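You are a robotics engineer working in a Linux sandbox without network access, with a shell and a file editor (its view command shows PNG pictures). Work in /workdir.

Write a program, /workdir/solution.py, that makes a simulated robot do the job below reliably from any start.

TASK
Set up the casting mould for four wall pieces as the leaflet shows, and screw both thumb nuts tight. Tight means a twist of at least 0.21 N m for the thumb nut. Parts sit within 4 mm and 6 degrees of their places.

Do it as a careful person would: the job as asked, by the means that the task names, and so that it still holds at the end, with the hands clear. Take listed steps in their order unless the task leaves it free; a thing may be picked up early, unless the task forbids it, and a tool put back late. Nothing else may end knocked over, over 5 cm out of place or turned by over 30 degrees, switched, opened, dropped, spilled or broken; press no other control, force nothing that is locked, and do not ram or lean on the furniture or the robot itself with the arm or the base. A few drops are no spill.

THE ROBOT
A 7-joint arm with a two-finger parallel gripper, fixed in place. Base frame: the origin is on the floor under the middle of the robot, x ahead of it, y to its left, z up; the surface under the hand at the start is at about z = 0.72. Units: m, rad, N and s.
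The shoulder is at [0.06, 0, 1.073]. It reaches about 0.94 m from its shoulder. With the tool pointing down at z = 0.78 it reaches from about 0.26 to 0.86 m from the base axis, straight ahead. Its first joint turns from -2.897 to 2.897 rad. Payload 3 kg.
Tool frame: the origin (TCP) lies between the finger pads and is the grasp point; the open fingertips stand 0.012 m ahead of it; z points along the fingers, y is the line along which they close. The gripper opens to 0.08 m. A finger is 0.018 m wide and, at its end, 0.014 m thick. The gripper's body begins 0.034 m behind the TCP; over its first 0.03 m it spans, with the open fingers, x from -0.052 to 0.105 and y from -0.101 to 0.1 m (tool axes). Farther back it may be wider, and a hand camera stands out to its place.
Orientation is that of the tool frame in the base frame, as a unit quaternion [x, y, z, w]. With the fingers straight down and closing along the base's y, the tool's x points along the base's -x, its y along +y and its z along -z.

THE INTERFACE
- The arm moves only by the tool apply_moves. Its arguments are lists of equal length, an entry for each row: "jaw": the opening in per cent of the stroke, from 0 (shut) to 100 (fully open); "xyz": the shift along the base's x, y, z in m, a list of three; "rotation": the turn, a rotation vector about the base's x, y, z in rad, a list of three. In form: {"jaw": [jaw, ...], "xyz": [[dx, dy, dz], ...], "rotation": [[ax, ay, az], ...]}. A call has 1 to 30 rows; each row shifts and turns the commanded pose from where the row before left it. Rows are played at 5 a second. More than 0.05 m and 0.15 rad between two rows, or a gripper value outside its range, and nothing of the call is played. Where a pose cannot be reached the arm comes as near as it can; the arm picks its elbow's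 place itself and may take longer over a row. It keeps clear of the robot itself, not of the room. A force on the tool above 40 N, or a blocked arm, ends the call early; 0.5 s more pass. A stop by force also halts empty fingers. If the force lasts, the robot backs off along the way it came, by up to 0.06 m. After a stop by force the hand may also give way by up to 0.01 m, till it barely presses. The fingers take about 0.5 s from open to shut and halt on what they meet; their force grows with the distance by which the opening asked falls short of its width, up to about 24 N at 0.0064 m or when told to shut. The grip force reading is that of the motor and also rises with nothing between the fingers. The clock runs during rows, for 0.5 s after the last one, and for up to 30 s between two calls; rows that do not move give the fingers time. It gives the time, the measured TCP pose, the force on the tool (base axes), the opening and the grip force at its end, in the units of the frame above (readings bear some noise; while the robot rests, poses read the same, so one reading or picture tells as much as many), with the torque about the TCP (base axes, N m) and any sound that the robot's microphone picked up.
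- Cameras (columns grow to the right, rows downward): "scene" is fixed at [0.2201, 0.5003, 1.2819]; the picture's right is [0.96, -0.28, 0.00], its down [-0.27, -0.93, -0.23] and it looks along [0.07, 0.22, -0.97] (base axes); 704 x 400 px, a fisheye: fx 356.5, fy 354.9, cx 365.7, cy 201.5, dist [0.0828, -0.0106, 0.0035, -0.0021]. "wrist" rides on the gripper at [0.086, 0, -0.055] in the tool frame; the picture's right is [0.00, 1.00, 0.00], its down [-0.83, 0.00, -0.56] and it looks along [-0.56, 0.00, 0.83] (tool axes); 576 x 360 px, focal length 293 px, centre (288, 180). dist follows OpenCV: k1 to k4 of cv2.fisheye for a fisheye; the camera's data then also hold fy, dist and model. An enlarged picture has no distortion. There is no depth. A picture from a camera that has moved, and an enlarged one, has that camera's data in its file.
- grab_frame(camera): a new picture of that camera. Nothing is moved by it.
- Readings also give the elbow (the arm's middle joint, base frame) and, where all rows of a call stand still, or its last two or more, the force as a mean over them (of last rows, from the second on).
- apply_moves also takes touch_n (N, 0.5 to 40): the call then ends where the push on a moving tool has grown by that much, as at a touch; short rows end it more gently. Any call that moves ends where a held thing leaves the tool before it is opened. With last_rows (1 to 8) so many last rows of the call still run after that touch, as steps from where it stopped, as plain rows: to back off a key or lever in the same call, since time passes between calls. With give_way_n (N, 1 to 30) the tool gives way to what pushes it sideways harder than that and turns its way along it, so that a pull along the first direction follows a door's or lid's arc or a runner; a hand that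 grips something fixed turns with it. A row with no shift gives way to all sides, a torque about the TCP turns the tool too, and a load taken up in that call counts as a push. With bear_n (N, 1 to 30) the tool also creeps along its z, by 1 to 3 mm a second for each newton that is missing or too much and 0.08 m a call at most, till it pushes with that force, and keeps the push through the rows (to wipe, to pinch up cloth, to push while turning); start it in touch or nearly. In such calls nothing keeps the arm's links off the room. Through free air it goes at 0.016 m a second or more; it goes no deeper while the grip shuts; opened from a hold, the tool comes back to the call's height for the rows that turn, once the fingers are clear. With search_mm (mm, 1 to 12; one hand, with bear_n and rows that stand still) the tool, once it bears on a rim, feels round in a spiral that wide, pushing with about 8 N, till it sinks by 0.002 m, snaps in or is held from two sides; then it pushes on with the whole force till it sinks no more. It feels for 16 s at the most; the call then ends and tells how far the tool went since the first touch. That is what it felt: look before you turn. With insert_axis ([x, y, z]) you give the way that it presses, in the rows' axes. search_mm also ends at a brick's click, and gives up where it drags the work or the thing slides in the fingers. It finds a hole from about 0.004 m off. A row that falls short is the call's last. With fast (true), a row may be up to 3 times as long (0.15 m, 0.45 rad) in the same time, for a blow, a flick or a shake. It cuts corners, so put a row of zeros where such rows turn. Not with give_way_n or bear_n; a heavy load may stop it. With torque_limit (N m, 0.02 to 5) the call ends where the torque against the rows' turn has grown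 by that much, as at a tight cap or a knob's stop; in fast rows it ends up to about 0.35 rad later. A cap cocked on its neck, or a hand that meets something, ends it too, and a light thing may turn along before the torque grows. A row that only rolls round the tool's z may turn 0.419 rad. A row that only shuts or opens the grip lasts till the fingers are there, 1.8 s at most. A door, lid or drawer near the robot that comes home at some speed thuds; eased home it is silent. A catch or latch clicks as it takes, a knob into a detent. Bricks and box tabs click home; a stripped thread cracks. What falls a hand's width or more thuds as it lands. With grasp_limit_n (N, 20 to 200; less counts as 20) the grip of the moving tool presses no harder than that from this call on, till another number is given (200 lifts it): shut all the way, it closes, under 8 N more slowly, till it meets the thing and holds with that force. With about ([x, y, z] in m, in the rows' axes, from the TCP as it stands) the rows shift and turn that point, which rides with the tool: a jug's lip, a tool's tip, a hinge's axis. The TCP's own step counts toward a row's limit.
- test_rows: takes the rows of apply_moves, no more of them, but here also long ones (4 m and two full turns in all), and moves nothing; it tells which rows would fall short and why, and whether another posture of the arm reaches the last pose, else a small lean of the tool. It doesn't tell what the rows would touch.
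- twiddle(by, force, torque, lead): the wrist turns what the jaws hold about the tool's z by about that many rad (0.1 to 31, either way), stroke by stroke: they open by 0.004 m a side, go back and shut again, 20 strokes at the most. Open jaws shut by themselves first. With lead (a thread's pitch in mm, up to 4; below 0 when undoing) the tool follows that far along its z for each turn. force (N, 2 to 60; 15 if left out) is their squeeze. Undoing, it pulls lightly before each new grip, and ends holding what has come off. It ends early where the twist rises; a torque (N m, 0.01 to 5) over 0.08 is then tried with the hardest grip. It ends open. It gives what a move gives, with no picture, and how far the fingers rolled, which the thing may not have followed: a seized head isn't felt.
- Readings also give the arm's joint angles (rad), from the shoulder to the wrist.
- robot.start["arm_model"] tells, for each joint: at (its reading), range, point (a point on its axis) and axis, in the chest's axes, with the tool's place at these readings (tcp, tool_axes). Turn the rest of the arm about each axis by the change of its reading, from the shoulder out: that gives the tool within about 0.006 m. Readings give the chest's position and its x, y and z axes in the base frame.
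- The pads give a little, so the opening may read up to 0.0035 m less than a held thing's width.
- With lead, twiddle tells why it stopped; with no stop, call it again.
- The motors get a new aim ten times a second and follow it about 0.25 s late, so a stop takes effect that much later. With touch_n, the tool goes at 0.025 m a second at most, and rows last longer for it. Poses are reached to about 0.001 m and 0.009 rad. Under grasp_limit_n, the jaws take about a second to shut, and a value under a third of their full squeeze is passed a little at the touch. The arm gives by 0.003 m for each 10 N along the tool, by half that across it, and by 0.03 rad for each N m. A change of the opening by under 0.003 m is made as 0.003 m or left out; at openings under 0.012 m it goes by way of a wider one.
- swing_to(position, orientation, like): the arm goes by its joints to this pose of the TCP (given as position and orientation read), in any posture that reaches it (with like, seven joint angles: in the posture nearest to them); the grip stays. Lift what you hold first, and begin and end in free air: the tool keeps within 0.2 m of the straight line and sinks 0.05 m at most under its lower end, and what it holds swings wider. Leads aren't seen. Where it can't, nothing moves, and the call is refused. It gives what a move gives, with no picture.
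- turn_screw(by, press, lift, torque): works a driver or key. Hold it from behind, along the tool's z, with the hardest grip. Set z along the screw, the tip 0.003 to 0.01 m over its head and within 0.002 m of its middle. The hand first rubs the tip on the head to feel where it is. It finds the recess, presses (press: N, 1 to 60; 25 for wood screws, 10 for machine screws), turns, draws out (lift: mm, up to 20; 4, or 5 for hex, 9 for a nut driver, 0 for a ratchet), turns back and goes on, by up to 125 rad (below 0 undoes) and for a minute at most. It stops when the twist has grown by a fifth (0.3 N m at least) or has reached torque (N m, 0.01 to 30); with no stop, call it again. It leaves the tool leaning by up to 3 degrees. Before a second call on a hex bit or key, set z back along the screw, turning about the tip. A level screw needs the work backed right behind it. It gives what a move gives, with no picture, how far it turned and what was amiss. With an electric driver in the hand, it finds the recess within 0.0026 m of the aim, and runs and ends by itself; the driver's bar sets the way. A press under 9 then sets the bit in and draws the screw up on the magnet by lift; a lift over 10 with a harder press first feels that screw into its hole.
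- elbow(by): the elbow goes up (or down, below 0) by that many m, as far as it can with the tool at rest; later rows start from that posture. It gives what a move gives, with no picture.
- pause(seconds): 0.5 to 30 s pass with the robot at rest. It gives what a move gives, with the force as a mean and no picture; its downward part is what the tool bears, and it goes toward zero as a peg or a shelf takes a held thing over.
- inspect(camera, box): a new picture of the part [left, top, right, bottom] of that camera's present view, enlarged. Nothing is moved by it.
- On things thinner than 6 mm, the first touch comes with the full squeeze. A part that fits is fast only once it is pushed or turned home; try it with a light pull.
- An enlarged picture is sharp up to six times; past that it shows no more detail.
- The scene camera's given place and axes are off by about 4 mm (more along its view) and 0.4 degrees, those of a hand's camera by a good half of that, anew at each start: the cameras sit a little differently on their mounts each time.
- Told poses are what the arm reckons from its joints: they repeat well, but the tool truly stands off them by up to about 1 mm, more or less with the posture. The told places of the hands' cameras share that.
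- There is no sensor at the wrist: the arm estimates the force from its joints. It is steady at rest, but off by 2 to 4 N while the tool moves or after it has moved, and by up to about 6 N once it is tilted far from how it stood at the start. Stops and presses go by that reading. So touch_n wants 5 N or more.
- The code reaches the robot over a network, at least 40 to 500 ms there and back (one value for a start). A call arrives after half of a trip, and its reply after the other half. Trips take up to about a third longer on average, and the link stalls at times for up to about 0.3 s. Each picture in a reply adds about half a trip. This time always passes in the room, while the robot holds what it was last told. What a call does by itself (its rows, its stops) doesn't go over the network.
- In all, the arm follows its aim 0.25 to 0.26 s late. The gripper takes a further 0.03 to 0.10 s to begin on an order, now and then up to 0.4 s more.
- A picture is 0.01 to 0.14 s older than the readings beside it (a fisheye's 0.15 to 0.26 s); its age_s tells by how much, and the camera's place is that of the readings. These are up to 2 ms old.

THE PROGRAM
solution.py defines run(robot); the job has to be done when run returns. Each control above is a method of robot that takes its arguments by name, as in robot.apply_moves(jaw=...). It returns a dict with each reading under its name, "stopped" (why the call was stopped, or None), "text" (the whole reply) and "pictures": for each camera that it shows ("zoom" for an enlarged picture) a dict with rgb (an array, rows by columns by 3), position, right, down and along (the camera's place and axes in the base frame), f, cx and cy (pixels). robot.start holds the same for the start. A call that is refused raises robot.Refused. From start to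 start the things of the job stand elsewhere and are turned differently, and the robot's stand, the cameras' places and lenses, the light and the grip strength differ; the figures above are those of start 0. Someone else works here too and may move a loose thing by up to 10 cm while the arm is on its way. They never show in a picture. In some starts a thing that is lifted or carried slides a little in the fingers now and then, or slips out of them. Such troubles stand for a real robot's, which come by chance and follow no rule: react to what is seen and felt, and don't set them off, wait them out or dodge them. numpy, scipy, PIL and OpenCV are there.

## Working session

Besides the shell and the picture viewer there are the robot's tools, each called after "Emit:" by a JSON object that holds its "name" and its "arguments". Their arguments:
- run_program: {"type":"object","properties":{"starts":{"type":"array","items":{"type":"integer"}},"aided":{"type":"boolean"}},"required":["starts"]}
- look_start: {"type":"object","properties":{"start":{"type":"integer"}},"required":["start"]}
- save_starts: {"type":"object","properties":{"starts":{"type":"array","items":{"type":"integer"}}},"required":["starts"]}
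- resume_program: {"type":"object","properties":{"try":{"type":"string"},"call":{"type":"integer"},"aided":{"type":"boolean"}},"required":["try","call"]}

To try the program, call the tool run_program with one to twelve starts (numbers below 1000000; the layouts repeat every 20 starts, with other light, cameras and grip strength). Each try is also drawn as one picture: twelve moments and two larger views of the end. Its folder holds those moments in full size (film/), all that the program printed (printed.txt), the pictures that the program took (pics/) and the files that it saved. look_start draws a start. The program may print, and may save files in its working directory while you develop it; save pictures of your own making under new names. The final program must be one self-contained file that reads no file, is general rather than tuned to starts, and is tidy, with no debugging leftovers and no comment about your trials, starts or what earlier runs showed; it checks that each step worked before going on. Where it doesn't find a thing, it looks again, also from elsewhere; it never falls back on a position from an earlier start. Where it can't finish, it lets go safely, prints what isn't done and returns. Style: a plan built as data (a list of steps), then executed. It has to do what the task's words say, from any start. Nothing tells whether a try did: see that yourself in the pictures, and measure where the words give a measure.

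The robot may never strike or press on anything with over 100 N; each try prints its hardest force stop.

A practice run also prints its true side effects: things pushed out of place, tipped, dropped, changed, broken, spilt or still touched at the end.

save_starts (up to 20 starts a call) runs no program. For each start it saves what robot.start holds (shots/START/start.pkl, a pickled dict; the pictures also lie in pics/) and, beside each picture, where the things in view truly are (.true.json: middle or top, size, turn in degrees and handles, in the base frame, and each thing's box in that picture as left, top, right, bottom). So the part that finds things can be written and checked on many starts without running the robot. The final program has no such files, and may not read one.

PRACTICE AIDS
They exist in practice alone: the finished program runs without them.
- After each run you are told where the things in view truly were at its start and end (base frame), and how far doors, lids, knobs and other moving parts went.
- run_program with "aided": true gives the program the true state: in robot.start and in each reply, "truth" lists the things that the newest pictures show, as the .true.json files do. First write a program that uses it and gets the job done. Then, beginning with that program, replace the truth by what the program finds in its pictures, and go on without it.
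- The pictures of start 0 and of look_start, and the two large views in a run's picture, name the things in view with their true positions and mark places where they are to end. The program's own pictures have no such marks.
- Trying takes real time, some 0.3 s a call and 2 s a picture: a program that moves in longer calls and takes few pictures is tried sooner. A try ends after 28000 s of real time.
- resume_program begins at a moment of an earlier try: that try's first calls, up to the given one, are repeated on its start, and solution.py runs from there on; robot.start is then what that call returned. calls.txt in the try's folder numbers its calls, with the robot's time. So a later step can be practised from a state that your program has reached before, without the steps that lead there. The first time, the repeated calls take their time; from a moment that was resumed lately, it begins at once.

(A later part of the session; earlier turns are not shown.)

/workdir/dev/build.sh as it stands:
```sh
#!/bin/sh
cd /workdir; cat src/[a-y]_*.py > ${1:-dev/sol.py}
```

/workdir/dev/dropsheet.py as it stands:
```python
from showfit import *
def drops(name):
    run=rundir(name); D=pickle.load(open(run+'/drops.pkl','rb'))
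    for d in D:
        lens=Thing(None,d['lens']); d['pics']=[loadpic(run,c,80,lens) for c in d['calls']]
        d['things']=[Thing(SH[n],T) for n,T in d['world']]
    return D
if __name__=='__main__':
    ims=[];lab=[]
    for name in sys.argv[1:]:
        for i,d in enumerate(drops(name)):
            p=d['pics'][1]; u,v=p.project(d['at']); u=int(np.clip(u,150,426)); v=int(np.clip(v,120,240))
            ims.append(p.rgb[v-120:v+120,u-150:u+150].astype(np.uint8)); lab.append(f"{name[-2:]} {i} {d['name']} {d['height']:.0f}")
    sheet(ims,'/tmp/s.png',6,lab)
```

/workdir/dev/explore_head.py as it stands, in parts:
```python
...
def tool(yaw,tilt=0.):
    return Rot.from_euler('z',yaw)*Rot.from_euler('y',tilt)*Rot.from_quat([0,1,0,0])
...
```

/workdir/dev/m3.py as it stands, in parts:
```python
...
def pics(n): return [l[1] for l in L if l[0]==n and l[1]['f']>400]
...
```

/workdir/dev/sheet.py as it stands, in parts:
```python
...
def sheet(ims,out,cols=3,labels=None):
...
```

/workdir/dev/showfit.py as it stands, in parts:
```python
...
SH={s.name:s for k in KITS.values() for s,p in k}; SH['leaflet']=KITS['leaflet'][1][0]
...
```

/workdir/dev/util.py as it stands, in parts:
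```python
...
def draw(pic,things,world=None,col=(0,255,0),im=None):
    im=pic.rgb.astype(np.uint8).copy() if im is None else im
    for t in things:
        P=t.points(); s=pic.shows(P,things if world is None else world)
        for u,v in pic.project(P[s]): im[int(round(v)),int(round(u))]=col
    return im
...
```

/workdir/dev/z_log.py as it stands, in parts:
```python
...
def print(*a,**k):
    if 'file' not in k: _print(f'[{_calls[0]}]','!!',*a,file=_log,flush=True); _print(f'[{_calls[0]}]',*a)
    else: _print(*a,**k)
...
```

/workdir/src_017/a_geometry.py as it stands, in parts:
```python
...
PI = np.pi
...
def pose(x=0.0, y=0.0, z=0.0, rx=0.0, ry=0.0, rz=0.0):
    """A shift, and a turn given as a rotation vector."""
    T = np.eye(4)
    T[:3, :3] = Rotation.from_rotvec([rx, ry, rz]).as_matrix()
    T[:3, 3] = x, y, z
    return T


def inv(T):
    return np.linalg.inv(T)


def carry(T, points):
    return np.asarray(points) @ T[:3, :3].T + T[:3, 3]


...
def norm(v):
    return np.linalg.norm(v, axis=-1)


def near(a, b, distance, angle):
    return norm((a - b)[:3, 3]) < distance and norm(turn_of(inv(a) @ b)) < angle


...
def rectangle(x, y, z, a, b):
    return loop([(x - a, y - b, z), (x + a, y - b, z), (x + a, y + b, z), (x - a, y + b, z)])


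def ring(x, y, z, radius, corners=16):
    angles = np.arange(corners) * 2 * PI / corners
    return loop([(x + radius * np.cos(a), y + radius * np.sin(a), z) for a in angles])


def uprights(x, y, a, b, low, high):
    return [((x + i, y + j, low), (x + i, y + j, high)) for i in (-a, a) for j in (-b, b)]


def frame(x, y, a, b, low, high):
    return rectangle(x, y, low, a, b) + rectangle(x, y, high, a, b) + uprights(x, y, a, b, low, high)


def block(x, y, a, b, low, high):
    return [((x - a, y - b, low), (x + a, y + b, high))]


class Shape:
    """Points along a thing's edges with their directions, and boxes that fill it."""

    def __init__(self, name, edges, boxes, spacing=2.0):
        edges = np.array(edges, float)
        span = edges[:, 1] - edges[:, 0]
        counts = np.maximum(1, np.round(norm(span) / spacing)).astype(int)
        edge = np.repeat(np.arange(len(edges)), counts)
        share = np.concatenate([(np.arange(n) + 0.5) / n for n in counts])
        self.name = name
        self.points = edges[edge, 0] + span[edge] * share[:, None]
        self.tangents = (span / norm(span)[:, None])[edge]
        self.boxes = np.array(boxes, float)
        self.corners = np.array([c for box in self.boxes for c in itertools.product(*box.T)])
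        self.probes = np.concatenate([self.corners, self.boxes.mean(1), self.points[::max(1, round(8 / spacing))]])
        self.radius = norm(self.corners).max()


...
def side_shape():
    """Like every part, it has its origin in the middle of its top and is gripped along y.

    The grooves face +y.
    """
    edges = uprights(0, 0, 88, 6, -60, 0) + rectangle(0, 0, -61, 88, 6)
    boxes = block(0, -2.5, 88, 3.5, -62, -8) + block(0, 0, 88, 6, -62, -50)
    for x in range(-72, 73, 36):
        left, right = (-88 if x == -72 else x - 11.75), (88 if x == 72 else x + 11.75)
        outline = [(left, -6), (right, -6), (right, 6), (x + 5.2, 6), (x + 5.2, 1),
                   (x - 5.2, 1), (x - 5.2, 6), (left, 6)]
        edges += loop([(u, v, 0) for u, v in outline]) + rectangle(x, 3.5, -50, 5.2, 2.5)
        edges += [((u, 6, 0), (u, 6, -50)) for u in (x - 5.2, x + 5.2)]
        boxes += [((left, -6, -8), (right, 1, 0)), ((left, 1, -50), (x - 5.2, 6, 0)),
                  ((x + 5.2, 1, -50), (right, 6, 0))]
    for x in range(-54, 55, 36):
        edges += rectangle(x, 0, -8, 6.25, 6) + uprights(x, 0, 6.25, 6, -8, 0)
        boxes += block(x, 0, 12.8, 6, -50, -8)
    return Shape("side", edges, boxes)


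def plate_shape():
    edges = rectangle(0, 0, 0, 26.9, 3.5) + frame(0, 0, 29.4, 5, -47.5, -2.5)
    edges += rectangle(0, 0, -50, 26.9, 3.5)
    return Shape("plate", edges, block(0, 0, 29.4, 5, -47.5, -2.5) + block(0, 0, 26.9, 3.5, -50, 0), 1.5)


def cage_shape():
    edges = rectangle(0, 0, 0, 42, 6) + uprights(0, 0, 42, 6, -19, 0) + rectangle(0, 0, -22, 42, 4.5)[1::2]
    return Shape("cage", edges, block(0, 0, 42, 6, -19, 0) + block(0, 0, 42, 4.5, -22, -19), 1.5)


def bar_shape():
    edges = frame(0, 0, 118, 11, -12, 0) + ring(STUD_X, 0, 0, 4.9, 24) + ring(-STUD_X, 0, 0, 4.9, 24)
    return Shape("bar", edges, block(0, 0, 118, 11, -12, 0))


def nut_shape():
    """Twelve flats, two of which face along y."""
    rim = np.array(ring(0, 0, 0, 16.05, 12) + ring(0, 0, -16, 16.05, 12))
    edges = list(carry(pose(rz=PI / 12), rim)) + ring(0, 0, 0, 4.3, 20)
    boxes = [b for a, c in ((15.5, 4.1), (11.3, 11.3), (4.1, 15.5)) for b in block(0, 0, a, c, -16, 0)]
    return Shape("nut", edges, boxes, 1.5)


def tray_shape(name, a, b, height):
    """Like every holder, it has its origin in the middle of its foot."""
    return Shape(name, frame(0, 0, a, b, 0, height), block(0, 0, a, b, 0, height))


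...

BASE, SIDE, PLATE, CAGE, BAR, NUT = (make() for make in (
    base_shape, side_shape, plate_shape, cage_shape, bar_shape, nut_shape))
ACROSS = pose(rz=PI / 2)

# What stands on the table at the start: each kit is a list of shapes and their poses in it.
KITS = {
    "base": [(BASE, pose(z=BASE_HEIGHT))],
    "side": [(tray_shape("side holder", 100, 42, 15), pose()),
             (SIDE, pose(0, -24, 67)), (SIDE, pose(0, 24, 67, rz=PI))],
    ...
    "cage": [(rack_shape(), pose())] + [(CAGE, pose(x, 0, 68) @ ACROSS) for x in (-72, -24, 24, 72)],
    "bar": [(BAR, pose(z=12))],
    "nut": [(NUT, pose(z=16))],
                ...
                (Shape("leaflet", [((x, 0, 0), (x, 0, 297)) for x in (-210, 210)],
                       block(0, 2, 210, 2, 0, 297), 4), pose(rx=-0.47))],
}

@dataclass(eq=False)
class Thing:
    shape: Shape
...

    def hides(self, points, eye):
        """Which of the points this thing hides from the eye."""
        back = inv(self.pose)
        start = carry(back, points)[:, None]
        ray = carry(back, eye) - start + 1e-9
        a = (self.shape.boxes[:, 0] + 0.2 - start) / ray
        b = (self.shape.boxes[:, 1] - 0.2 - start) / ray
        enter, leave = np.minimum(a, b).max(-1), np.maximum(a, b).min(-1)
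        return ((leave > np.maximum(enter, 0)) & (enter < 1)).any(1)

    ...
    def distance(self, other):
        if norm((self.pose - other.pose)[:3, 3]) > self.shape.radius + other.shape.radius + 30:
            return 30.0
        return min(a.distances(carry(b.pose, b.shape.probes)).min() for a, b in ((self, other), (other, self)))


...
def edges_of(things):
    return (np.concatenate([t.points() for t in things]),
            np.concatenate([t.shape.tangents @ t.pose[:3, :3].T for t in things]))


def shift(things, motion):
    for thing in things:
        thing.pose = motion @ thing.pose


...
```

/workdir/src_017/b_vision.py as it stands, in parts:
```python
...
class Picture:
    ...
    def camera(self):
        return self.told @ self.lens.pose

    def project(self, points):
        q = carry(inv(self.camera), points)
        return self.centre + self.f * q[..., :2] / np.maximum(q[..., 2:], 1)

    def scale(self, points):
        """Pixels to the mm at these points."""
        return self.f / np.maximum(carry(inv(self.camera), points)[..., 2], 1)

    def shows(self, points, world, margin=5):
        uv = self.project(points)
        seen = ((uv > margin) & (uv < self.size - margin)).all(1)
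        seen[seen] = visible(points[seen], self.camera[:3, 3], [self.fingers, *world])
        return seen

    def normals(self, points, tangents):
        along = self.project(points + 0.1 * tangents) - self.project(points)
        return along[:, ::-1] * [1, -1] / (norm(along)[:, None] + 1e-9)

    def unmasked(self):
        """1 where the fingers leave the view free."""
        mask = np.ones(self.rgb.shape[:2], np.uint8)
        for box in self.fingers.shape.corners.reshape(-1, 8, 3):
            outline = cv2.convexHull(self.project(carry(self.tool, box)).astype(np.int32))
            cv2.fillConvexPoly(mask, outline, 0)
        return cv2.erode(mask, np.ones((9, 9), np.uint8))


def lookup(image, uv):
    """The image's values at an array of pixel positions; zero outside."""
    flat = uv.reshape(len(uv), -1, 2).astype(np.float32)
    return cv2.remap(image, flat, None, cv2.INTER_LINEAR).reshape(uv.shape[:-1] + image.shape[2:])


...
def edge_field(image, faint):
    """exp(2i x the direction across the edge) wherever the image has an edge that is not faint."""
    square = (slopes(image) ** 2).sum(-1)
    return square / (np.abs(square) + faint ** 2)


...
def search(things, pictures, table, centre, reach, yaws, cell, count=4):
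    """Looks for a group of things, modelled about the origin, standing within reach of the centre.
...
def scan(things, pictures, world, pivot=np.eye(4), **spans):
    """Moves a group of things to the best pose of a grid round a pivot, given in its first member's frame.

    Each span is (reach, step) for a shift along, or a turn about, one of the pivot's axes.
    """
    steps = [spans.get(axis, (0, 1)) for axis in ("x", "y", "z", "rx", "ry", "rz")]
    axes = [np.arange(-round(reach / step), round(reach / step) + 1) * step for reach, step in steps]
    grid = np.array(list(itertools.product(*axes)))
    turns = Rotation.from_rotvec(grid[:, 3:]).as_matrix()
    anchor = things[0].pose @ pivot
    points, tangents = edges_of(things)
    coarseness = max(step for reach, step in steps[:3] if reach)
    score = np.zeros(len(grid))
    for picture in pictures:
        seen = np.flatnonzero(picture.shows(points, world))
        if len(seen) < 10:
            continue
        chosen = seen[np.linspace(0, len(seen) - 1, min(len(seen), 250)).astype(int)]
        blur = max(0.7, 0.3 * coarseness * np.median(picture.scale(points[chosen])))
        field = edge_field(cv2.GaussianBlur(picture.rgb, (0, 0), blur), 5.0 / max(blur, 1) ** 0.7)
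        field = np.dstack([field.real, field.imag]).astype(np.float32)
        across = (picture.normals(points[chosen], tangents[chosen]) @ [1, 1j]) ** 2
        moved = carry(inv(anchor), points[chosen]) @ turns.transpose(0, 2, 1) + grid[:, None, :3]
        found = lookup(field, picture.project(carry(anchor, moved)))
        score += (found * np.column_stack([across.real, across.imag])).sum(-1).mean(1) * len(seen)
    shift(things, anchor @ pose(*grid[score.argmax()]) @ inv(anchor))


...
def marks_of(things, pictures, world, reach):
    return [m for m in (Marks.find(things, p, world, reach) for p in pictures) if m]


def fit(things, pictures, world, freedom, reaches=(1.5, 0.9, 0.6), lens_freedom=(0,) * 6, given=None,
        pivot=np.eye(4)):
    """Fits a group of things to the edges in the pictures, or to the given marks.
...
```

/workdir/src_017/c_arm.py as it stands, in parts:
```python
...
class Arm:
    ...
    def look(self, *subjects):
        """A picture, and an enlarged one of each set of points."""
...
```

View /tmp/s.png

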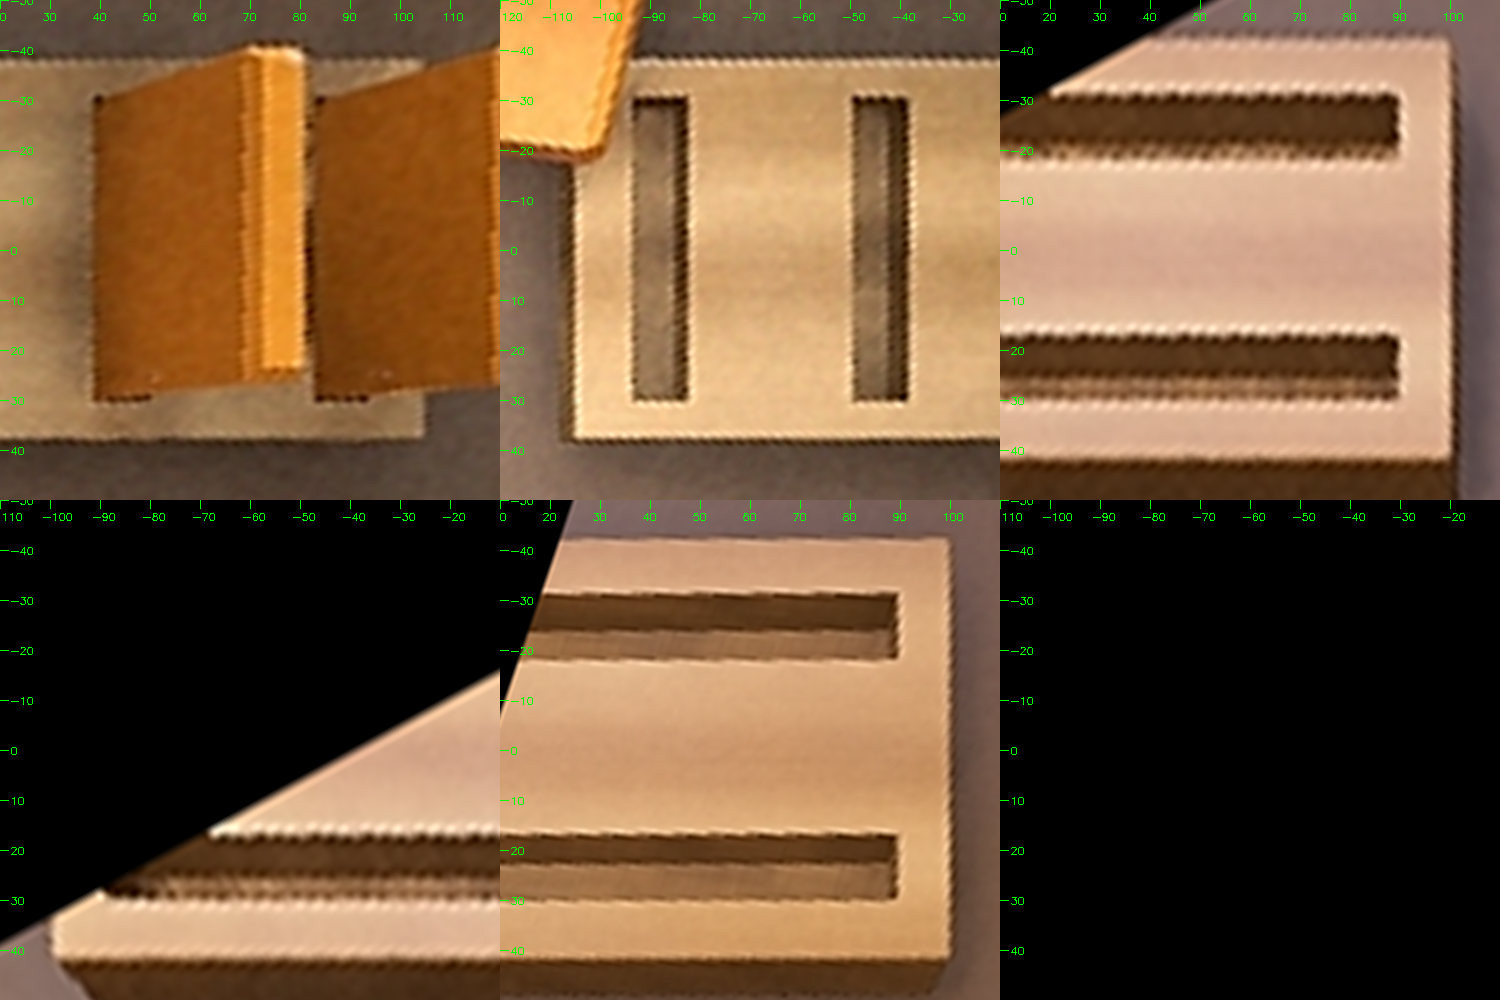

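```bash
cd /workdir && python - <<'E'
import re
p='src/a_geometry.py'; s=open(p).read()

s=s.replace('''def near(a, b, distance, angle):''','''def tilt_of(tool):
    """How far the fingers point off straight down."""
    return np.arccos(np.clip(-tool[2, 2], -1, 1))


def frame_along(origin, direction):
    """A pose whose x points along the direction."""
    turn = Rotation.align_vectors([direction], [[1, 0, 0]])[0]
    return pose(*origin, *turn.as_rotvec())


def near(a, b, distance, angle):''')

s=s.replace('''class Shape:
    """Points along a thing's edges with their directions, and boxes that fill it."""

    def __init__(self, name, edges, boxes, spacing=2.0):''','''def comb(a, gaps, gap, y, b, low, high):
    """The blocks that are left of a strip from -a to a when gaps are cut across it."""
    ends = [-a, *(x + s * gap for x in gaps for s in (-1, 1)), a]
    return [((left, y - b, low), (right, y + b, high)) for left, right in zip(ends[::2], ends[1::2])]


class Shape:
    """Points along a thing's edges with their directions, boxes that fill it, and its plainest edges."""

    def __init__(self, name, edges, boxes, spacing=2.0, plain=()):''')
s=s.replace('''        self.name = name
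        self.points''','''        self.name = name
        self.plain = np.array(plain, float)
        self.points''')
s=s.replace('''    return Shape("side", edges, boxes)''','''    return Shape("side", edges, boxes, plain=frame(0, 0, 88, 6, -61, 0))''')
s=s.replace('''    return Shape("plate", edges, block(0, 0, 29.4, 5, -47.5, -2.5) + block(0, 0, 26.9, 3.5, -50, 0), 1.5)''',
'''    boxes = block(0, 0, 29.4, 5, -47.5, -2.5) + block(0, 0, 26.9, 3.5, -50, 0)
    return Shape("plate", edges, boxes, 1.5, [edges[0], edges[8], ((29.4, 5, -47.5), (29.4, 5, -2.5))])''')
s=s.replace('''    edges = rectangle(0, 0, 0, 42, 6) + uprights(0, 0, 42, 6, -19, 0) + rectangle(0, 0, -22, 42, 4.5)[1::2]
    return Shape("cage", edges, block(0, 0, 42, 6, -19, 0) + block(0, 0, 42, 4.5, -22, -19), 1.5)''',
'''    """A bar with a lug under it, which carries the mesh."""
    edges = frame(0, 0, 42, 6, -19, 0) + rectangle(0, 0, -22, 42, 4.5)[1::2] + rectangle(0, 0, -26.5, 21, 4)
    for s in (-0.9, 0.9):
        edges += [((x + s, 0, -28), (x + s, 0, -57)) for x in (-15, 0, 15)]
        edges += [((-19, 0, z + s), (19, 0, z + s)) for z in (-35.5, -44.7, -54)]
    boxes = block(0, 0, 42, 6, -19, 0) + block(0, 0, 42, 4.5, -22, -19) + block(0, 0, 23, 4, -26.5, -22)
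    return Shape("cage", edges, boxes + block(0, 0, 19, 0.2, -59, -26.5), 1.5, [edges[0], edges[4]])''')
s=s.replace('''    return Shape("bar", edges, block(0, 0, 118, 11, -12, 0))''','''    return Shape("bar", edges, block(0, 0, 118, 11, -12, 0), plain=edges[:1])''')
s=s.replace('''    """Twelve flats, two of which face along y."""
    rim = np.array(ring(0, 0, 0, 16.05, 12) + ring(0, 0, -16, 16.05, 12))
    edges = list(carry(pose(rz=PI / 12), rim)) + ring(0, 0, 0, 4.3, 20)
    boxes = [b for a, c in ((15.5, 4.1), (11.3, 11.3), (4.1, 15.5)) for b in block(0, 0, a, c, -16, 0)]
    return Shape("nut", edges, boxes, 1.5)''','''    """A wheel with twelve flats, two of which face along y, and a collar under it."""
    rim = np.array(ring(0, 0, 0, 16.05, 12) + ring(0, 0, -12, 16.05, 12))
    edges = list(carry(pose(rz=PI / 12), rim)) + ring(0, 0, 0, 4.3, 20)
    edges += ring(0, 0, -16, 8, 24) + ring(0, 0, -16, 4.3, 20)
    boxes = [b for a, c in ((15.5, 4.1), (11.3, 11.3), (4.1, 15.5)) for b in block(0, 0, a, c, -12, 0)]
    return Shape("nut", edges, boxes + block(0, 0, 5.6, 5.6, -16, -12), 1.5)''')
a=s.index('def tray_shape'); b=s.index('BASE, SIDE, PLATE')
s=s[:a]+'''def tray_shape(name, a, b, height, slots, gap, length):
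    """A block with slots along y. Like every holder, it has its origin in the middle of its foot."""
    edges = frame(0, 0, a, b, 0, height) + [e for x in slots for e in rectangle(x, 0, height, gap, length)]
    boxes = block(0, 0, a, b, 0, 5) + comb(a, slots, gap, 0, b, 0, height)
    for s in (-1, 1):
        boxes += block(0, s * (b + length) / 2, a, (b - length) / 2, 0, height)
    return Shape(name, edges, boxes)


def rack_shape(notches):
    edges, boxes = rectangle(0, 0, 0, 95, 37), block(0, 0, 95, 37, 0, 5)
    for y in (-31, 31):
        teeth = comb(95, notches, 6.6, y, 5, 0, 52)
        edges += uprights(0, y, 95, 5, 5, 52)
        edges += [e for (left, *_), (right, *_) in teeth
                  for e in rectangle((left + right) / 2, y, 52, (right - left) / 2, 5)]
        boxes += teeth + block(0, y, 95, 5, 0, 46)
    return Shape("cage holder", edges, boxes)


'''+s[b:]
s=s.replace('''ACROSS = pose(rz=PI / 2)
''','''ACROSS = pose(rz=PI / 2)
PLATE_SLOTS, CAGE_NOTCHES = (-88, -44, 0, 44, 88), (-72, -24, 24, 72)
''')
a=s.index('    "side": [(tray_shape'); b=s.index('    "bar": [(BAR')
s=s[:a]+'''    "side": [(tray_shape("side holder", 42, 100, 15, (-24, 24), 6.6, 89.3), ACROSS),
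             (SIDE, pose(0, -24, 67)), (SIDE, pose(0, 24, 67, rz=PI))],
    "plate": [(tray_shape("plate holder", 105, 38, 14.5, PLATE_SLOTS, 5.6, 30.2), pose())]
    + [(PLATE, pose(x, 0, 55) @ ACROSS) for x in PLATE_SLOTS],
    "cage": [(rack_shape(CAGE_NOTCHES), pose())] + [(CAGE, pose(x, 0, 68) @ ACROSS) for x in CAGE_NOTCHES],
'''+s[b:]
s=s.replace('''    def hides(self, points, eye):''','''    def lowest(self):
        return carry(self.pose, self.shape.corners)[:, 2].min()

    def middle(self):
        return carry(self.pose, (self.shape.corners.min(0) + self.shape.corners.max(0)) / 2)

    def hides(self, points, eye):''')
open(p,'w').write(s)

p='src/b_vision.py'; s=open(p).read()
s=s.replace('''    def normals(self, points, tangents):''','''    def rays(self, uv):
        """The directions in which these pixels look."""
        flat = (uv - self.centre) / self.f
        return np.concatenate([flat, np.ones_like(flat[..., :1])], -1) @ self.camera[:3, :3].T

    def field(self, blur):
        """The edge field of the blurred picture, as two planes."""
        field = edge_field(cv2.GaussianBlur(self.rgb, (0, 0), blur), 5.0 / max(blur, 1) ** 0.7)
        return np.dstack([field.real, field.imag]).astype(np.float32)

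    def agreement(self, field, points, tangents):
        """How well the field bears out each row of edge points: 1 at the best."""
        uv = self.project(points)
        along = (self.project(points + tangents) - uv) @ np.array([1, 1j], np.complex64)
        across = -along ** 2 / (np.abs(along) ** 2 + 1e-9)
        found = np.concatenate([lookup(field, uv[k:k + 30000]) for k in range(0, len(uv), 30000)])
        return (found[..., 0] * across.real + found[..., 1] * across.imag).mean(1)

    def normals(self, points, tangents):''')
a=s.index("        blur = max(0.7, 0.3 * coarseness"); b=s.index("    shift(things, anchor @ pose(*grid")
s=s[:a]+'''        field = picture.field(max(0.7, 0.3 * coarseness * np.median(picture.scale(points[chosen]))))
        moved = carry(inv(anchor), points[chosen]) @ turns + grid[:, None, :3]
        turned = tangents[chosen] @ anchor[:3, :3] @ turns @ anchor[:3, :3].T
        score += len(seen) * picture.agreement(field, carry(anchor, moved), turned)
'''+s[b:]
s=s.replace("turns = Rotation.from_rotvec(grid[:, 3:]).as_matrix()","turns = Rotation.from_rotvec(-grid[:, 3:]).as_matrix()")
s=s.replace('''@dataclass
class Marks:''','''def unexplained(picture, world):
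    """1 where a picture has no edge of the fingers or of a known thing."""
    mask = np.ones(picture.rgb.shape[:2], np.uint8)
    points, tangents = edges_of(world)
    seen = picture.shows(points, world, 0)
    strokes = np.stack([picture.project(points[seen] + s * tangents[seen]) for s in (-1, 1)], 1)
    cv2.polylines(mask, np.round(strokes).astype(np.int32), False, 0, 2)
    return mask * picture.unmasked()


def straight_edges(picture, mask):
    """The ends of a picture's straight edges within the mask."""
    detector = cv2.createLineSegmentDetector()
    found = [detector.detect(picture.rgb[..., k].astype(np.uint8))[0] for k in (0, 2)]
    ends = np.concatenate([np.zeros((0, 1, 4))] + [f for f in found if f is not None]).reshape(-1, 2, 2)
    ends = ends[norm(ends[:, 1] - ends[:, 0]) > 12]
    along = np.linspace(ends[:, 0], ends[:, 1], 12, axis=1)
    return ends[lookup(mask, along).mean(1) > 0.4] if len(ends) else ends


def edges_in_space(pictures, masks, table, centre, reach, count=30):
    """The ends of the plainest straight edges that several pictures share."""
    flat, found = [straight_edges(p, mask) for p, mask in zip(pictures, masks)], []
    for i, j in itertools.permutations(range(len(pictures)), 2):
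        eye, other = pictures[i].camera[:3, 3], pictures[j].camera[:3, 3]
        rays = pictures[i].rays(flat[i])
        planes = np.cross(*pictures[j].rays(flat[j]).transpose(1, 0, 2))
        depth = planes @ (other - eye) / (rays @ planes.T + 1e-12)
        ends = eye + depth.transpose(0, 2, 1)[..., None] * rays[:, None]
        span = flat[j][:, 1] - flat[j][:, 0]
        share = ((pictures[j].project(ends) - flat[j][:, :1]) * span[:, None]).sum(-1) / norm(span)[:, None] ** 2
        keep = (np.abs(ends[..., 2] - table - 90) < 94) & (norm(ends[..., :2] - centre[:2]) < reach)
        found.append(ends[(keep & (np.abs(share - 0.5) < 0.7)).all(-1)])
    ends = np.concatenate(found)
    ends = ends[norm(ends[:, 1] - ends[:, 0]) > 15]
    if not len(ends):
        return []
    points, span = np.linspace(ends[:, 0], ends[:, 1], 12, axis=1), ends[:, 1] - ends[:, 0]
    scores = np.sort([p.agreement(p.field(0.8), points, span[:, None] / 100) for p in pictures], axis=0)
    merit, chosen = scores[-3:].mean(0) ** 2 * np.sqrt(np.minimum(norm(span), 80)), []
    while len(chosen) < count and merit.max() > 0:
        chosen.append(ends[merit.argmax()])
        merit[np.minimum(norm(ends - chosen[-1]).max(1), norm(ends[:, ::-1] - chosen[-1]).max(1)) < 5] = 0
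    return chosen


def poses_on(shape, ends):
    """The poses of a shape in which one of its plain edges runs along the given one."""
    rolls = [pose(rx=angle) for angle in np.arange(0, 2 * PI, PI / 24)]
    length, poses = norm(ends[1] - ends[0]), [np.zeros((0, 4, 4))]
    for (a, b), (start, end) in itertools.product(shape.plain, (ends, ends[::-1])):
        spare = norm(b - a) - length
        if -8 < spare < 3 * length:
            slides = np.array([pose(-x) for x in np.linspace(0, spare, int(min(abs(spare) / 3, 12)) + 2)])
            laid = frame_along(start, end - start) @ slides[:, None] @ rolls @ inv(frame_along(a, b - a))
            poses.append(laid.reshape(-1, 4, 4))
    return np.concatenate(poses)


def guess_poses(shape, pictures, world, table, centre, reach, count=12):
    """Likely poses of a thing that may lie or lean anyhow, from edges that no known thing explains."""
    masks = [unexplained(picture, world) for picture in pictures]
    edges = edges_in_space(pictures, masks, table, centre, reach)
    poses = np.concatenate([np.zeros((0, 4, 4))] + [poses_on(shape, ends) for ends in edges])
    poses = poses[(poses[:, 2, :3] @ shape.corners.T).min(1) + poses[:, 2, 3] > table - 7]
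    if not len(poses):
        return []
    some = np.linspace(0, len(shape.points) - 1, 90).astype(int)
    turns = poses[:, :3, :3].transpose(0, 2, 1)
    points, tangents = shape.points[some] @ turns + poses[:, None, :3, 3], shape.tangents[some] @ turns
    scores = sum(p.agreement(p.field(1.3) * mask[..., None], points, tangents) for p, mask in zip(pictures, masks))
    found = []
    while len(found) < count and scores.max() > 0:
        best = scores.argmax()
        found.append(poses[best])
        scores[norm(points[:, ::10] - points[best, ::10]).max(1) < 8] = 0
    return found


@dataclass
class Marks:''')
open(p,'w').write(s)
E
cat > dev/t_hunt.py <<'E'
from dropsheet import *
import time
def credit(t,pics,world,table):
    s=fit([t],pics,world+[t],(4,4,4,0.1,0.1,0.1),(3,2,1.2,0.8))
    room=min([t.lowest()-table]+[t.distance(o) for o in world])
    return s-0.05*max(0,abs(room)-1.5),s,room
ims=[];lab=[]
for name in sys.argv[1:]:
    found=[]
    for i,d in enumerate(drops(name)):
        t0=time.time(); sh=SH[d['name']]; world=d['things']+found; pics=d['pics']
        for t in world:
            if t.shape.name=='side holder' and not hasattr(t,'fixed'): t.pose=t.pose@ACROSS; t.fixed=1
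        G=guess_poses(sh,pics,world,d['table'],d['at'],250)
        if sh is NUT:
            for rest in(pose(z=16),pose(rx=PI)):
                for h in(0,13,20):
                    G+=[at@rest for s,at in search([Thing(sh,rest)],pics,d['table']+h,d['at'],250,[0,PI/12],1.5,3) if s>0.4]
        t1=time.time(); R=[]
        for k,g in enumerate(G):
            t=Thing(sh,g); R.append((credit(t,pics,world,d['table']),k,t))
        R.sort(key=lambda r:-r[0][0]); 
        if not R: print(name,i,'none'); continue
        t=R[0][2]; other=[r for r in R if norm(r[2].middle()-t.middle())>4][:1]
        print(name[-2:],i,d['name'],np.round(R[0][0],2),'k',R[0][1],t.middle().round(),'z',t.pose[2,:3],'next',other and np.round(other[0][0],2),f'{t1-t0:.1f}s {time.time()-t1:.1f}s')
        found.append(t); p=pics[1]; im=draw(p,[t],world+[t]); u,v=p.project(t.middle()); u=int(np.clip(u,110,466)); v=int(np.clip(v,90,270))
        ims.append(im[v-90:v+90,u-110:u+110]); lab.append(f"{name[-2:]} {i} {R[0][0][0]:.2f}")
sheet(ims,'/tmp/s.png',7,lab)
E
dev/build.sh; python dev/t_hunt.py 019_start0 019_start2 019_start5 019_start9
```

```text
t0 0 cage [ 0.51  0.57 -2.77] k 6 [304. 460. 754.] z [-0.06  0.44 -0.9 ] next [ 0.48  0.57 -3.3 ] 1.4s 2.0s
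t0 1 cage [ 0.48  0.5  -1.99] k 10 [699. 353. 807.] z [-0.02 -0.38 -0.93] next [0.35 0.35 0.75] 1.4s 2.0s
t0 2 plate [0.63 0.63 0.46] k 11 [238. 498. 729.] z [-0.01 -0.99  0.1 ] next [] 1.0s 1.6s
t0 3 plate [0.62 0.62 0.54] k 11 [193. 416. 728.] z [ 0.03  1.   -0.08] next [] 0.9s 1.7s
t0 4 side [ 0.5   0.52 -1.9 ] k 11 [413. 641. 804.] z [ 0.92  0.38 -0.08] next [ 0.49  0.56 -2.89] 3.8s 2.3s
t0 5 cage [ 0.27  0.29 -1.97] k 6 [615. 412. 777.] z [-0.48 -0.51  0.72] next [-0.01  0.   -1.63] 1.5s 0.4s
t0 6 bar [ 0.94  0.94 -1.18] k 7 [372. 258. 727.] z [-0.    0.19 -0.98] next [ 0.61  0.71 -3.58] 0.7s 2.0s
t0 7 nut [0.74 0.74 0.2 ] k 0 [332. 398. 728.] z [0.05 0.01 1.  ] next [ 0.67  0.82 -4.5 ] 0.7s 0.9s
t0 8 plate [ 0.72  0.72 -0.05] k 8 [ 96. 609. 752.] z [-0.03  0.    1.  ] next [ 0.29  0.41 -3.86] 1.1s 1.6s
t2 0 cage [ 0.63  0.63 -0.14] k 8 [333. 219. 729.] z [-0.02  1.   -0.06] next [ 0.29  0.5  -5.85] 1.2s 2.2s
t2 1 cage [ 0.65  0.65 -1.65] k 1 [642. 467. 786.] z [ 0.03  0.64 -0.77] next [ 0.64  0.67 -1.97] 2.0s 0.6s
t2 2 plate [ 0.69  0.83 -4.27] k 0 [162. 557. 760.] z [0.   0.33 0.94] next [ 0.5   0.58 -3.12] 1.8s 1.5s
t2 3 plate [ 0.74  0.74 -0.2 ] k 10 [130. 572. 751.] z [ 0.   -0.02  1.  ] next [ 0.4   0.64 -6.32] 1.4s 1.6s
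t2 4 side [ 0.63  0.66 -1.93] k 0 [457. 670. 752.] z [-0.03 -0.58  0.81] next [0.5  0.65 4.46] 3.9s 2.7s
t2 5 cage [ 0.58  0.58 -1.53] k 9 [706. 449. 757.] z [-0.21  0.1  -0.97] next [ 0.49  0.51 -1.82] 1.6s 1.3s
t2 6 bar [ 0.9   0.93 -1.94] k 11 [325. 427. 726.] z [-0.   -0.05 -1.  ] next [ 0.7   0.74 -2.4 ] 0.6s 2.2s
t2 7 nut [ 0.86  0.86 -1.17] k 5 [448. 126. 728.] z [ 0.02  0.01 -1.  ] next [0.37 0.37 1.2 ] 0.6s 0.6s
t5 0 cage [ 0.51  0.58 -2.81] k 9 [350. 467. 748.] z [ 0.01 -0.13 -0.99] next [ 0.47  0.53 -2.73] 1.6s 2.3s
t5 1 cage [ 0.51  0.59 -3.16] k 11 [650. 379. 759.] z [0.01 0.15 0.99] next [ 0.45  0.45 -1.  ] 1.9s 2.1s
t5 2 plate [0.87 0.87 0.13] k 0 [376. 547. 766.] z [ 0. -0.  1.] next [ 0.59  0.59 -0.72] 1.5s 1.3s
t5 3 plate [ 0.75  0.79 -2.35] k 10 [290. 502. 726.] z [0.01 1.   0.01] next [] 1.2s 1.6s
t5 4 side [0.67 0.67 1.51] k 3 [397. 777. 764.] z [ 0.01 -0.62  0.79] next [ 0.67  0.69 -1.98] 4.0s 2.7s
t5 5 cage [ 0.67  0.69 -1.95] k 1 [620. 611. 785.] z [ 0.02  0.58 -0.82] next [ 0.62  0.64 -1.98] 1.0s 0.6s
t5 6 bar [ 0.98  0.98 -0.75] k 11 [528. 271. 726.] z [-0.    0.02 -1.  ] next [ 0.73  0.73 -1.42] 0.5s 2.0s
t5 7 nut [ 0.74  0.95 -5.75] k 4 [346. 460. 730.] z [ 0.04 -0.    1.  ] next [ 0.72  0.94 -5.82] 0.6s 0.9s
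t5 8 plate [ 0.78  0.78 -0.7 ] k 10 [231. 599. 734.] z [-0.02 -0.93 -0.38] next [ 0.62  0.75 -4.04] 1.0s 1.5s
t9 0 cage [ 0.5   0.69 -5.37] k 3 [414. 327. 727.] z [-0.14 -0.94  0.31] next [0.5  0.5  0.45] 1.7s 2.1s
t9 1 cage [ 0.72  0.73 -1.84] k 2 [663. 505. 773.] z [ 0.    0.51 -0.86] next [ 0.52  0.63 -3.67] 1.4s 1.3s
t9 2 plate [ 0.82  0.82 -0.26] k 4 [214. 604. 751.] z [ 0.   -0.01  1.  ] next [ 0.53  0.53 -1.24] 1.3s 1.4s
t9 3 plate [ 0.83  0.83 -0.95] k 2 [454. 436. 746.] z [ 0.02 -1.   -0.01] next [] 1.3s 1.5s
t9 4 side [ 0.89  0.89 -0.93] k 1 [376. 574. 744.] z [ 0.03 -1.    0.03] next [ 0.29  0.32 -1.98] 4.2s 2.9s
t9 5 cage [0.43 0.43 0.68] k 2 [858.  53. 748.] z [ 0.   -0.61 -0.79] next [ 0.23  0.35 -3.76] 1.5s 1.7s
t9 6 bar [ 0.95  0.95 -0.32] k 2 [364. 312. 726.] z [-0.    0.01  1.  ] next [ 0.84  0.84 -0.62] 0.8s 2.0s
t9 7 nut [ 0.94  0.94 -0.06] k 0 [677. 145. 729.] z [ 0.01 -0.    1.  ] next [ 0.7   0.9  -5.54] 0.6s 1.0s
t9 8 plate [ 0.67  0.74 -2.76] k 2 [486. 475. 746.] z [ 0.07 -1.   -0.  ] next [ 0.57  0.71 -4.19] 0.8s 1.5s
```

View /tmp/s.png

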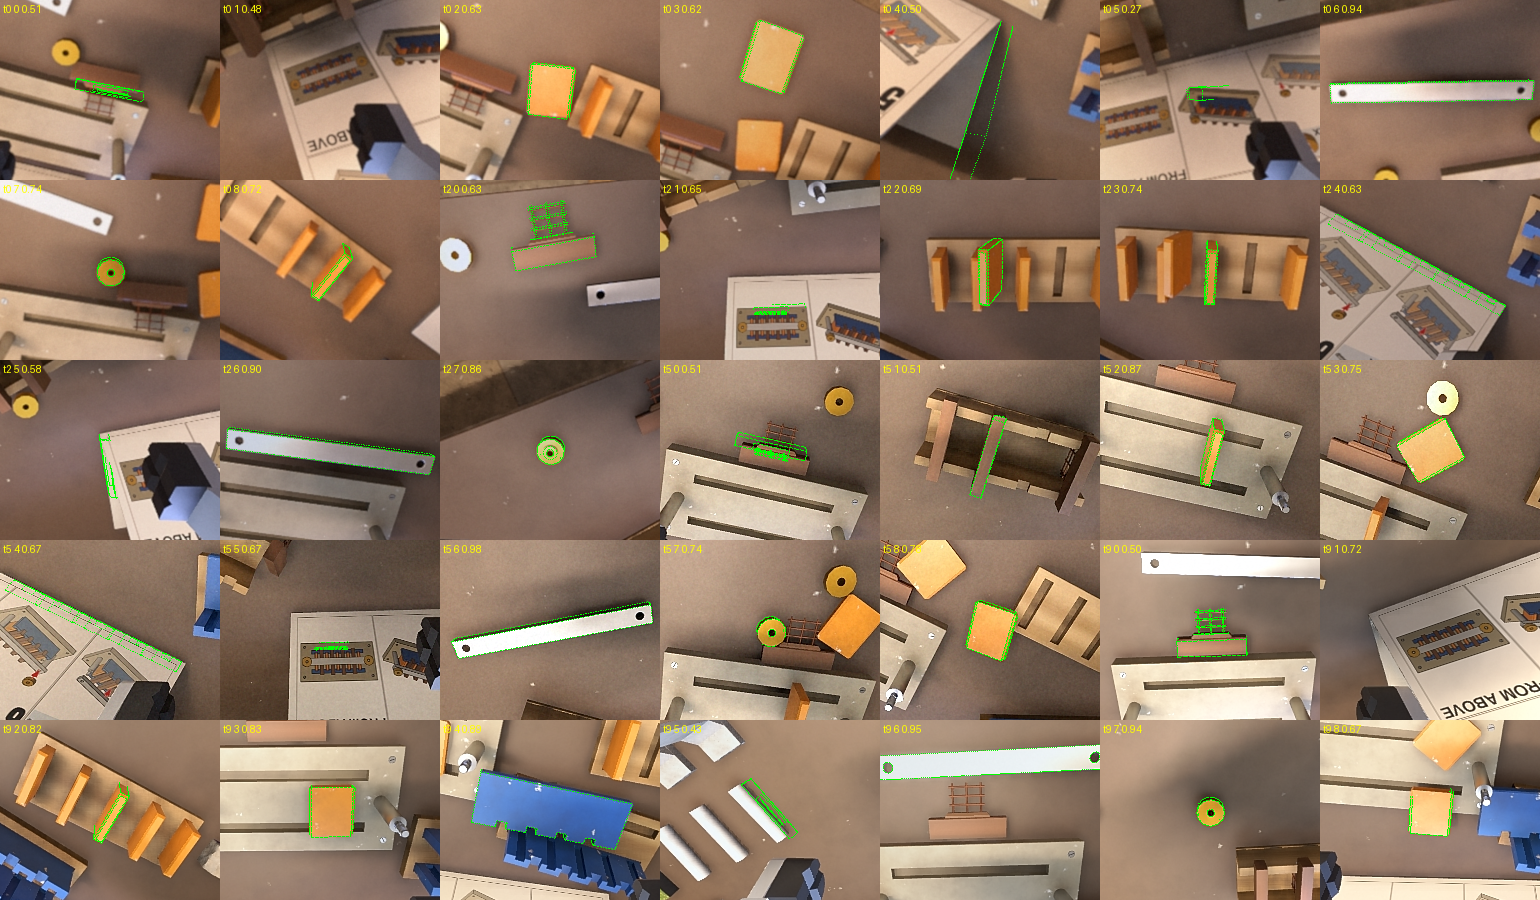

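```bash
cd /workdir && python - <<'E'
p='src/a_geometry.py'; s=open(p).read()
a=s.index("    for s in (-0.9, 0.9):"); b=s.index("    boxes = block(0, 0, 42, 6, -19, 0)")
s=s[:a]+'''    edges += [((x, 0, -28), (x, 0, -57)) for x in (-16, 16)] + [((-19, 0, -55), (19, 0, -55))]
'''+s[b:]
s=s.replace('''    edges = frame(0, 0, 42, 6, -19, 0) + rectangle(0, 0, -22, 42, 4.5)[1::2] + rectangle(0, 0, -26.5, 21, 4)''','''    edges = frame(0, 0, 42, 6, -19, 0) + rectangle(0, 0, -22, 42, 4.5)[1::2] + rectangle(0, 0, -26.5, 21, 4)[::2]''')
s=s.replace("block(0, 2, 210, 2, 0, 297), 4), pose(rx=-0.47))],","block(0, 25, 210, 25, 0, 297), 4), pose(rx=-0.47))],")
open(p,'w').write(s)
p='src/b_vision.py'; s=open(p).read()
s=s.replace('''        """How well the field bears out each row of edge points: 1 at the best."""''','''        """How well the field bears out rows of edge points: 1 at the best."""''')
s=s.replace("return (found[..., 0] * across.real + found[..., 1] * across.imag).mean(1)","return found[..., 0] * across.real + found[..., 1] * across.imag")
s=s.replace("picture.agreement(field, carry(anchor, moved), turned)","picture.agreement(field, carry(anchor, moved), turned).mean(1)")
s=s.replace("span[:, None] / 100) for p in pictures]","span[:, None] / 100).mean(1) for p in pictures]")
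a=s.index("    def unmasked(self):"); b=s.index("def lookup(")
s=s[:a]+'''    def unmasked(self, things=()):
        """1 where the fingers and these things leave the view free."""
        mask = np.ones(self.rgb.shape[:2], np.uint8)
        for thing in (self.fingers, *things):
            for box in thing.shape.corners.reshape(-1, 8, 3):
                outline = cv2.convexHull(self.project(carry(thing.pose, box)).astype(np.int32))
                cv2.fillConvexPoly(mask, outline, 0)
        return cv2.erode(mask, np.ones((9, 9), np.uint8))


'''+s[b:]
s=s.replace('''    """1 where a picture has no edge of the fingers or of a known thing."""''','''    """1 where a picture has no edge of a known thing, and neither the fingers nor the leaflet."""''')
s=s.replace("return mask * picture.unmasked()","return mask * picture.unmasked([t for t in world if t.shape.name == \"leaflet\"])")
a=s.index("    some = np.linspace(0, len(shape.points)"); b=s.index("    found = []\n    while len(found) < count and scores")
s=s[:a]+'''    some = np.linspace(0, len(shape.points) - 1, 110).astype(int)
    turns = poses[:, :3, :3].transpose(0, 2, 1)
    points, tangents = shape.points[some] @ turns + poses[:, None, :3, 3], shape.tangents[some] @ turns
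    eyes = Rotation.create_group("I").apply([[170, 290, 90]])
    in_sight = np.array([~Thing(shape, np.eye(4)).hides(shape.points[some], eye) for eye in eyes])
    scores = 0
    for picture, mask in zip(pictures, masks):
        towards = (turns @ (picture.camera[:3, 3] - poses[:, :3, 3])[..., None])[..., 0]
        borne = picture.agreement(picture.field(1.3) * mask[..., None], points, tangents)
        scores = scores + ((borne - 0.15) * in_sight[(towards @ eyes.T).argmax(1)]).sum(1)
'''+s[b:]
s+='''

def evidence(thing, pictures, world):
    """The length of a thing's edges that a picture bears out on average, less that which it gainsays."""
    total = 0
    for m in marks_of([thing], pictures, world + [thing], 1.5):
        uv, scale = m.picture.project(carry(thing.pose, m.points)), m.picture.scale(thing.middle())
        new = lookup(unexplained(m.picture, world), uv[:, None])[:, 0] > 0
        cells = np.round(uv / (2.5 * scale))
        hits, misses = (len(np.unique(cells[k], axis=0)) for k in (new & (m.misses < 1), m.misses > 1.5))
        total += 2.5 * (hits - misses)
    return total / len(pictures)
'''
open(p,'w').write(s)
p='dev/t_hunt.py'; s=open(p).read()
s=s.replace("return s-0.05*max(0,abs(room)-1.5),s,room","e=evidence(t,pics,world); return e*max(0,1-0.08*max(0,abs(room)-1.5)),s,room")
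open(p,'w').write(s)
E
dev/build.sh; python dev/t_hunt.py 019_start0 019_start2 019_start5 019_start9 | cut -c1-150
```

```text
t0 0 cage [261.67   0.79  -0.62] k 0 [318. 463. 737.] z [-0.   -0.93 -0.37] next [200.     0.72  -0.98] 1.8s 4.4s
t0 1 cage [66.2   0.53 -3.44] k 5 [825.  90. 725.] z [-0.04  1.   -0.03] next [44.03  0.5  -3.17] 1.6s 2.9s
t0 2 plate [127.5    0.61   0.8 ] k 11 [238. 498. 728.] z [-0.02  1.    0.02] next [] 1.5s 4.9s
t0 3 plate [118.33   0.62   1.22] k 11 [193. 416. 727.] z [0.01 1.   0.01] next [] 1.3s 4.9s
t0 4 side [-0.    0.63 30.  ] k 3 [ 67. 768. 838.] z [-0.65 -0.03  0.76] next [-0.    0.65 16.45] 4.8s 4.8s
t0 5 cage [169.17   0.74   0.07] k 1 [597. 310. 759.] z [-0.01  0.01  1.  ] next [77.05  0.62 -4.04] 3.1s 3.4s
t0 6 bar [611.67   0.89  -1.45] k 5 [372. 258. 727.] z [-0.    0.18  0.98] next [220.16   0.73  -3.55] 0.9s 4.3s
t0 7 nut [98.33  0.73 -0.5 ] k 4 [332. 398. 729.] z [0.04 0.02 1.  ] next [-4.44  0.82 -4.5 ] 0.6s 4.1s
t0 8 plate [95.    0.7  -0.18] k 0 [ 95. 609. 752.] z [-0.03 -0.02  1.  ] next [25.49  0.5  -5.5 ] 1.4s 4.4s
t2 0 cage [265.83   0.73   0.55] k 2 [334. 220. 726.] z [-0.   -1.    0.08] next [167.5    0.68  -0.62] 1.3s 4.1s
t2 1 cage [169.17   0.7    1.15] k 6 [453. 331. 741.] z [-0.07 -0.93 -0.37] next [127.11   0.63  -3.04] 2.2s 3.5s
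t2 2 plate [95.53  0.82 -4.25] k 0 [162. 557. 760.] z [ 0.   -0.33 -0.94] next [47.71  0.64 -4.71] 2.0s 4.4s
t2 3 plate [99.17  0.75 -0.59] k 5 [131. 572. 751.] z [-0.    0.05  1.  ] next [51.2   0.62 -6.69] 1.4s 4.5s
t2 4 side [-0.    0.39 30.  ] k 2 [234. 689. 869.] z [-0.94 -0.33  0.07] next [-0.    0.26 30.  ] 4.5s 5.5s
t2 5 cage [240.     0.78   0.19] k 6 [595. 273. 763.] z [-0.    0.5   0.87] next [71.6   0.58 -3.04] 2.2s 3.2s
t2 6 bar [607.39   0.92  -1.95] k 1 [325. 427. 726.] z [-0.    0.05  1.  ] next [400.75   0.74  -2.4 ] 0.7s 5.0s
t2 7 nut [185.83   0.86  -1.17] k 5 [448. 126. 728.] z [ 0.02  0.01 -1.  ] next [ 0.    0.42 10.97] 0.6s 1.8s
t5 0 cage [236.67   0.78  -0.97] k 0 [345. 472. 724.] z [ 0.01 -0.99  0.13] next [108.03   0.64  -2.9 ] 1.9s 3.9s
t5 1 cage [251.67   0.83   0.09] k 0 [647. 374. 759.] z [0.01 0.01 1.  ] next [164.17   0.69  -0.45] 2.6s 3.2s
t5 2 plate [230.83   0.87   0.12] k 0 [376. 547. 766.] z [ 0. -0.  1.] next [81.67  0.55 -0.25] 2.6s 4.3s
t5 3 plate [214.17   0.78   0.18] k 0 [290. 502. 726.] z [-0.   -1.   -0.02] next [168.33   0.72  -0.46] 1.5s 4.8s
t5 4 side [234.17   0.91  -1.23] k 11 [195. 774. 741.] z [-0.   -1.    0.01] next [-0.    0.48 15.26] 4.7s 5.4s
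t5 5 cage [92.95  0.62 -2.18] k 0 [634. 447. 745.] z [ 0.03 -0.49  0.87] next [83.06  0.55 -2.57] 1.1s 3.6s
t5 6 bar [728.33   0.97  -0.48] k 2 [528. 271. 726.] z [-0.   -0.01  1.  ] next [560.83   0.9   -0.37] 0.7s 4.3s
t5 7 nut [110.57   0.93  -2.56] k 4 [346. 460. 730.] z [ 0.03 -0.    1.  ] next [-0.82  0.46 13.41] 0.6s 4.3s
t5 8 plate [231.67   0.77  -0.49] k 6 [231. 599. 734.] z [-0.01 -0.92 -0.39] next [133.96   0.73  -4.74] 1.2s 4.8s
t9 0 cage [191.25   0.76  -2.24] k 3 [414. 327. 724.] z [-0.    0.98  0.18] next [134.17   0.6   -1.47] 1.5s 4.0s
t9 1 cage [250.83   0.87   0.03] k 2 [721. 311. 759.] z [0. 0. 1.] next [88.6   0.6  -2.34] 2.1s 3.1s
t9 2 plate [130.     0.81  -0.27] k 0 [214. 604. 751.] z [-0.    0.01  1.  ] next [46.24  0.61 -6.38] 2.0s 4.2s
t9 3 plate [220.83   0.82  -0.81] k 4 [454. 436. 746.] z [-0.02 -1.    0.01] next [] 1.8s 4.5s
t9 4 side [400.     0.9   -1.28] k 2 [376. 574. 744.] z [ 0.03 -1.    0.03] next [-170.7     0.42   -5.52] 5.1s 6.0s
t9 5 cage [260.83   0.92  -0.08] k 1 [748. 219. 759.] z [-0.    0.02  1.  ] next [60.49  0.57 -3.57] 1.7s 2.9s
t9 6 bar [637.5    0.95  -0.34] k 0 [364. 312. 726.] z [-0.    0.01  1.  ] next [478.33   0.85  -0.23] 0.9s 5.3s
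t9 7 nut [164.17   0.94  -0.06] k 0 [677. 145. 729.] z [ 0.01 -0.    1.  ] next [75.58  0.73  3.79] 0.6s 2.9s
t9 8 plate [133.23   0.77  -4.87] k 7 [486. 475. 746.] z [0.01 1.   0.02] next [] 1.8s 5.0s
```

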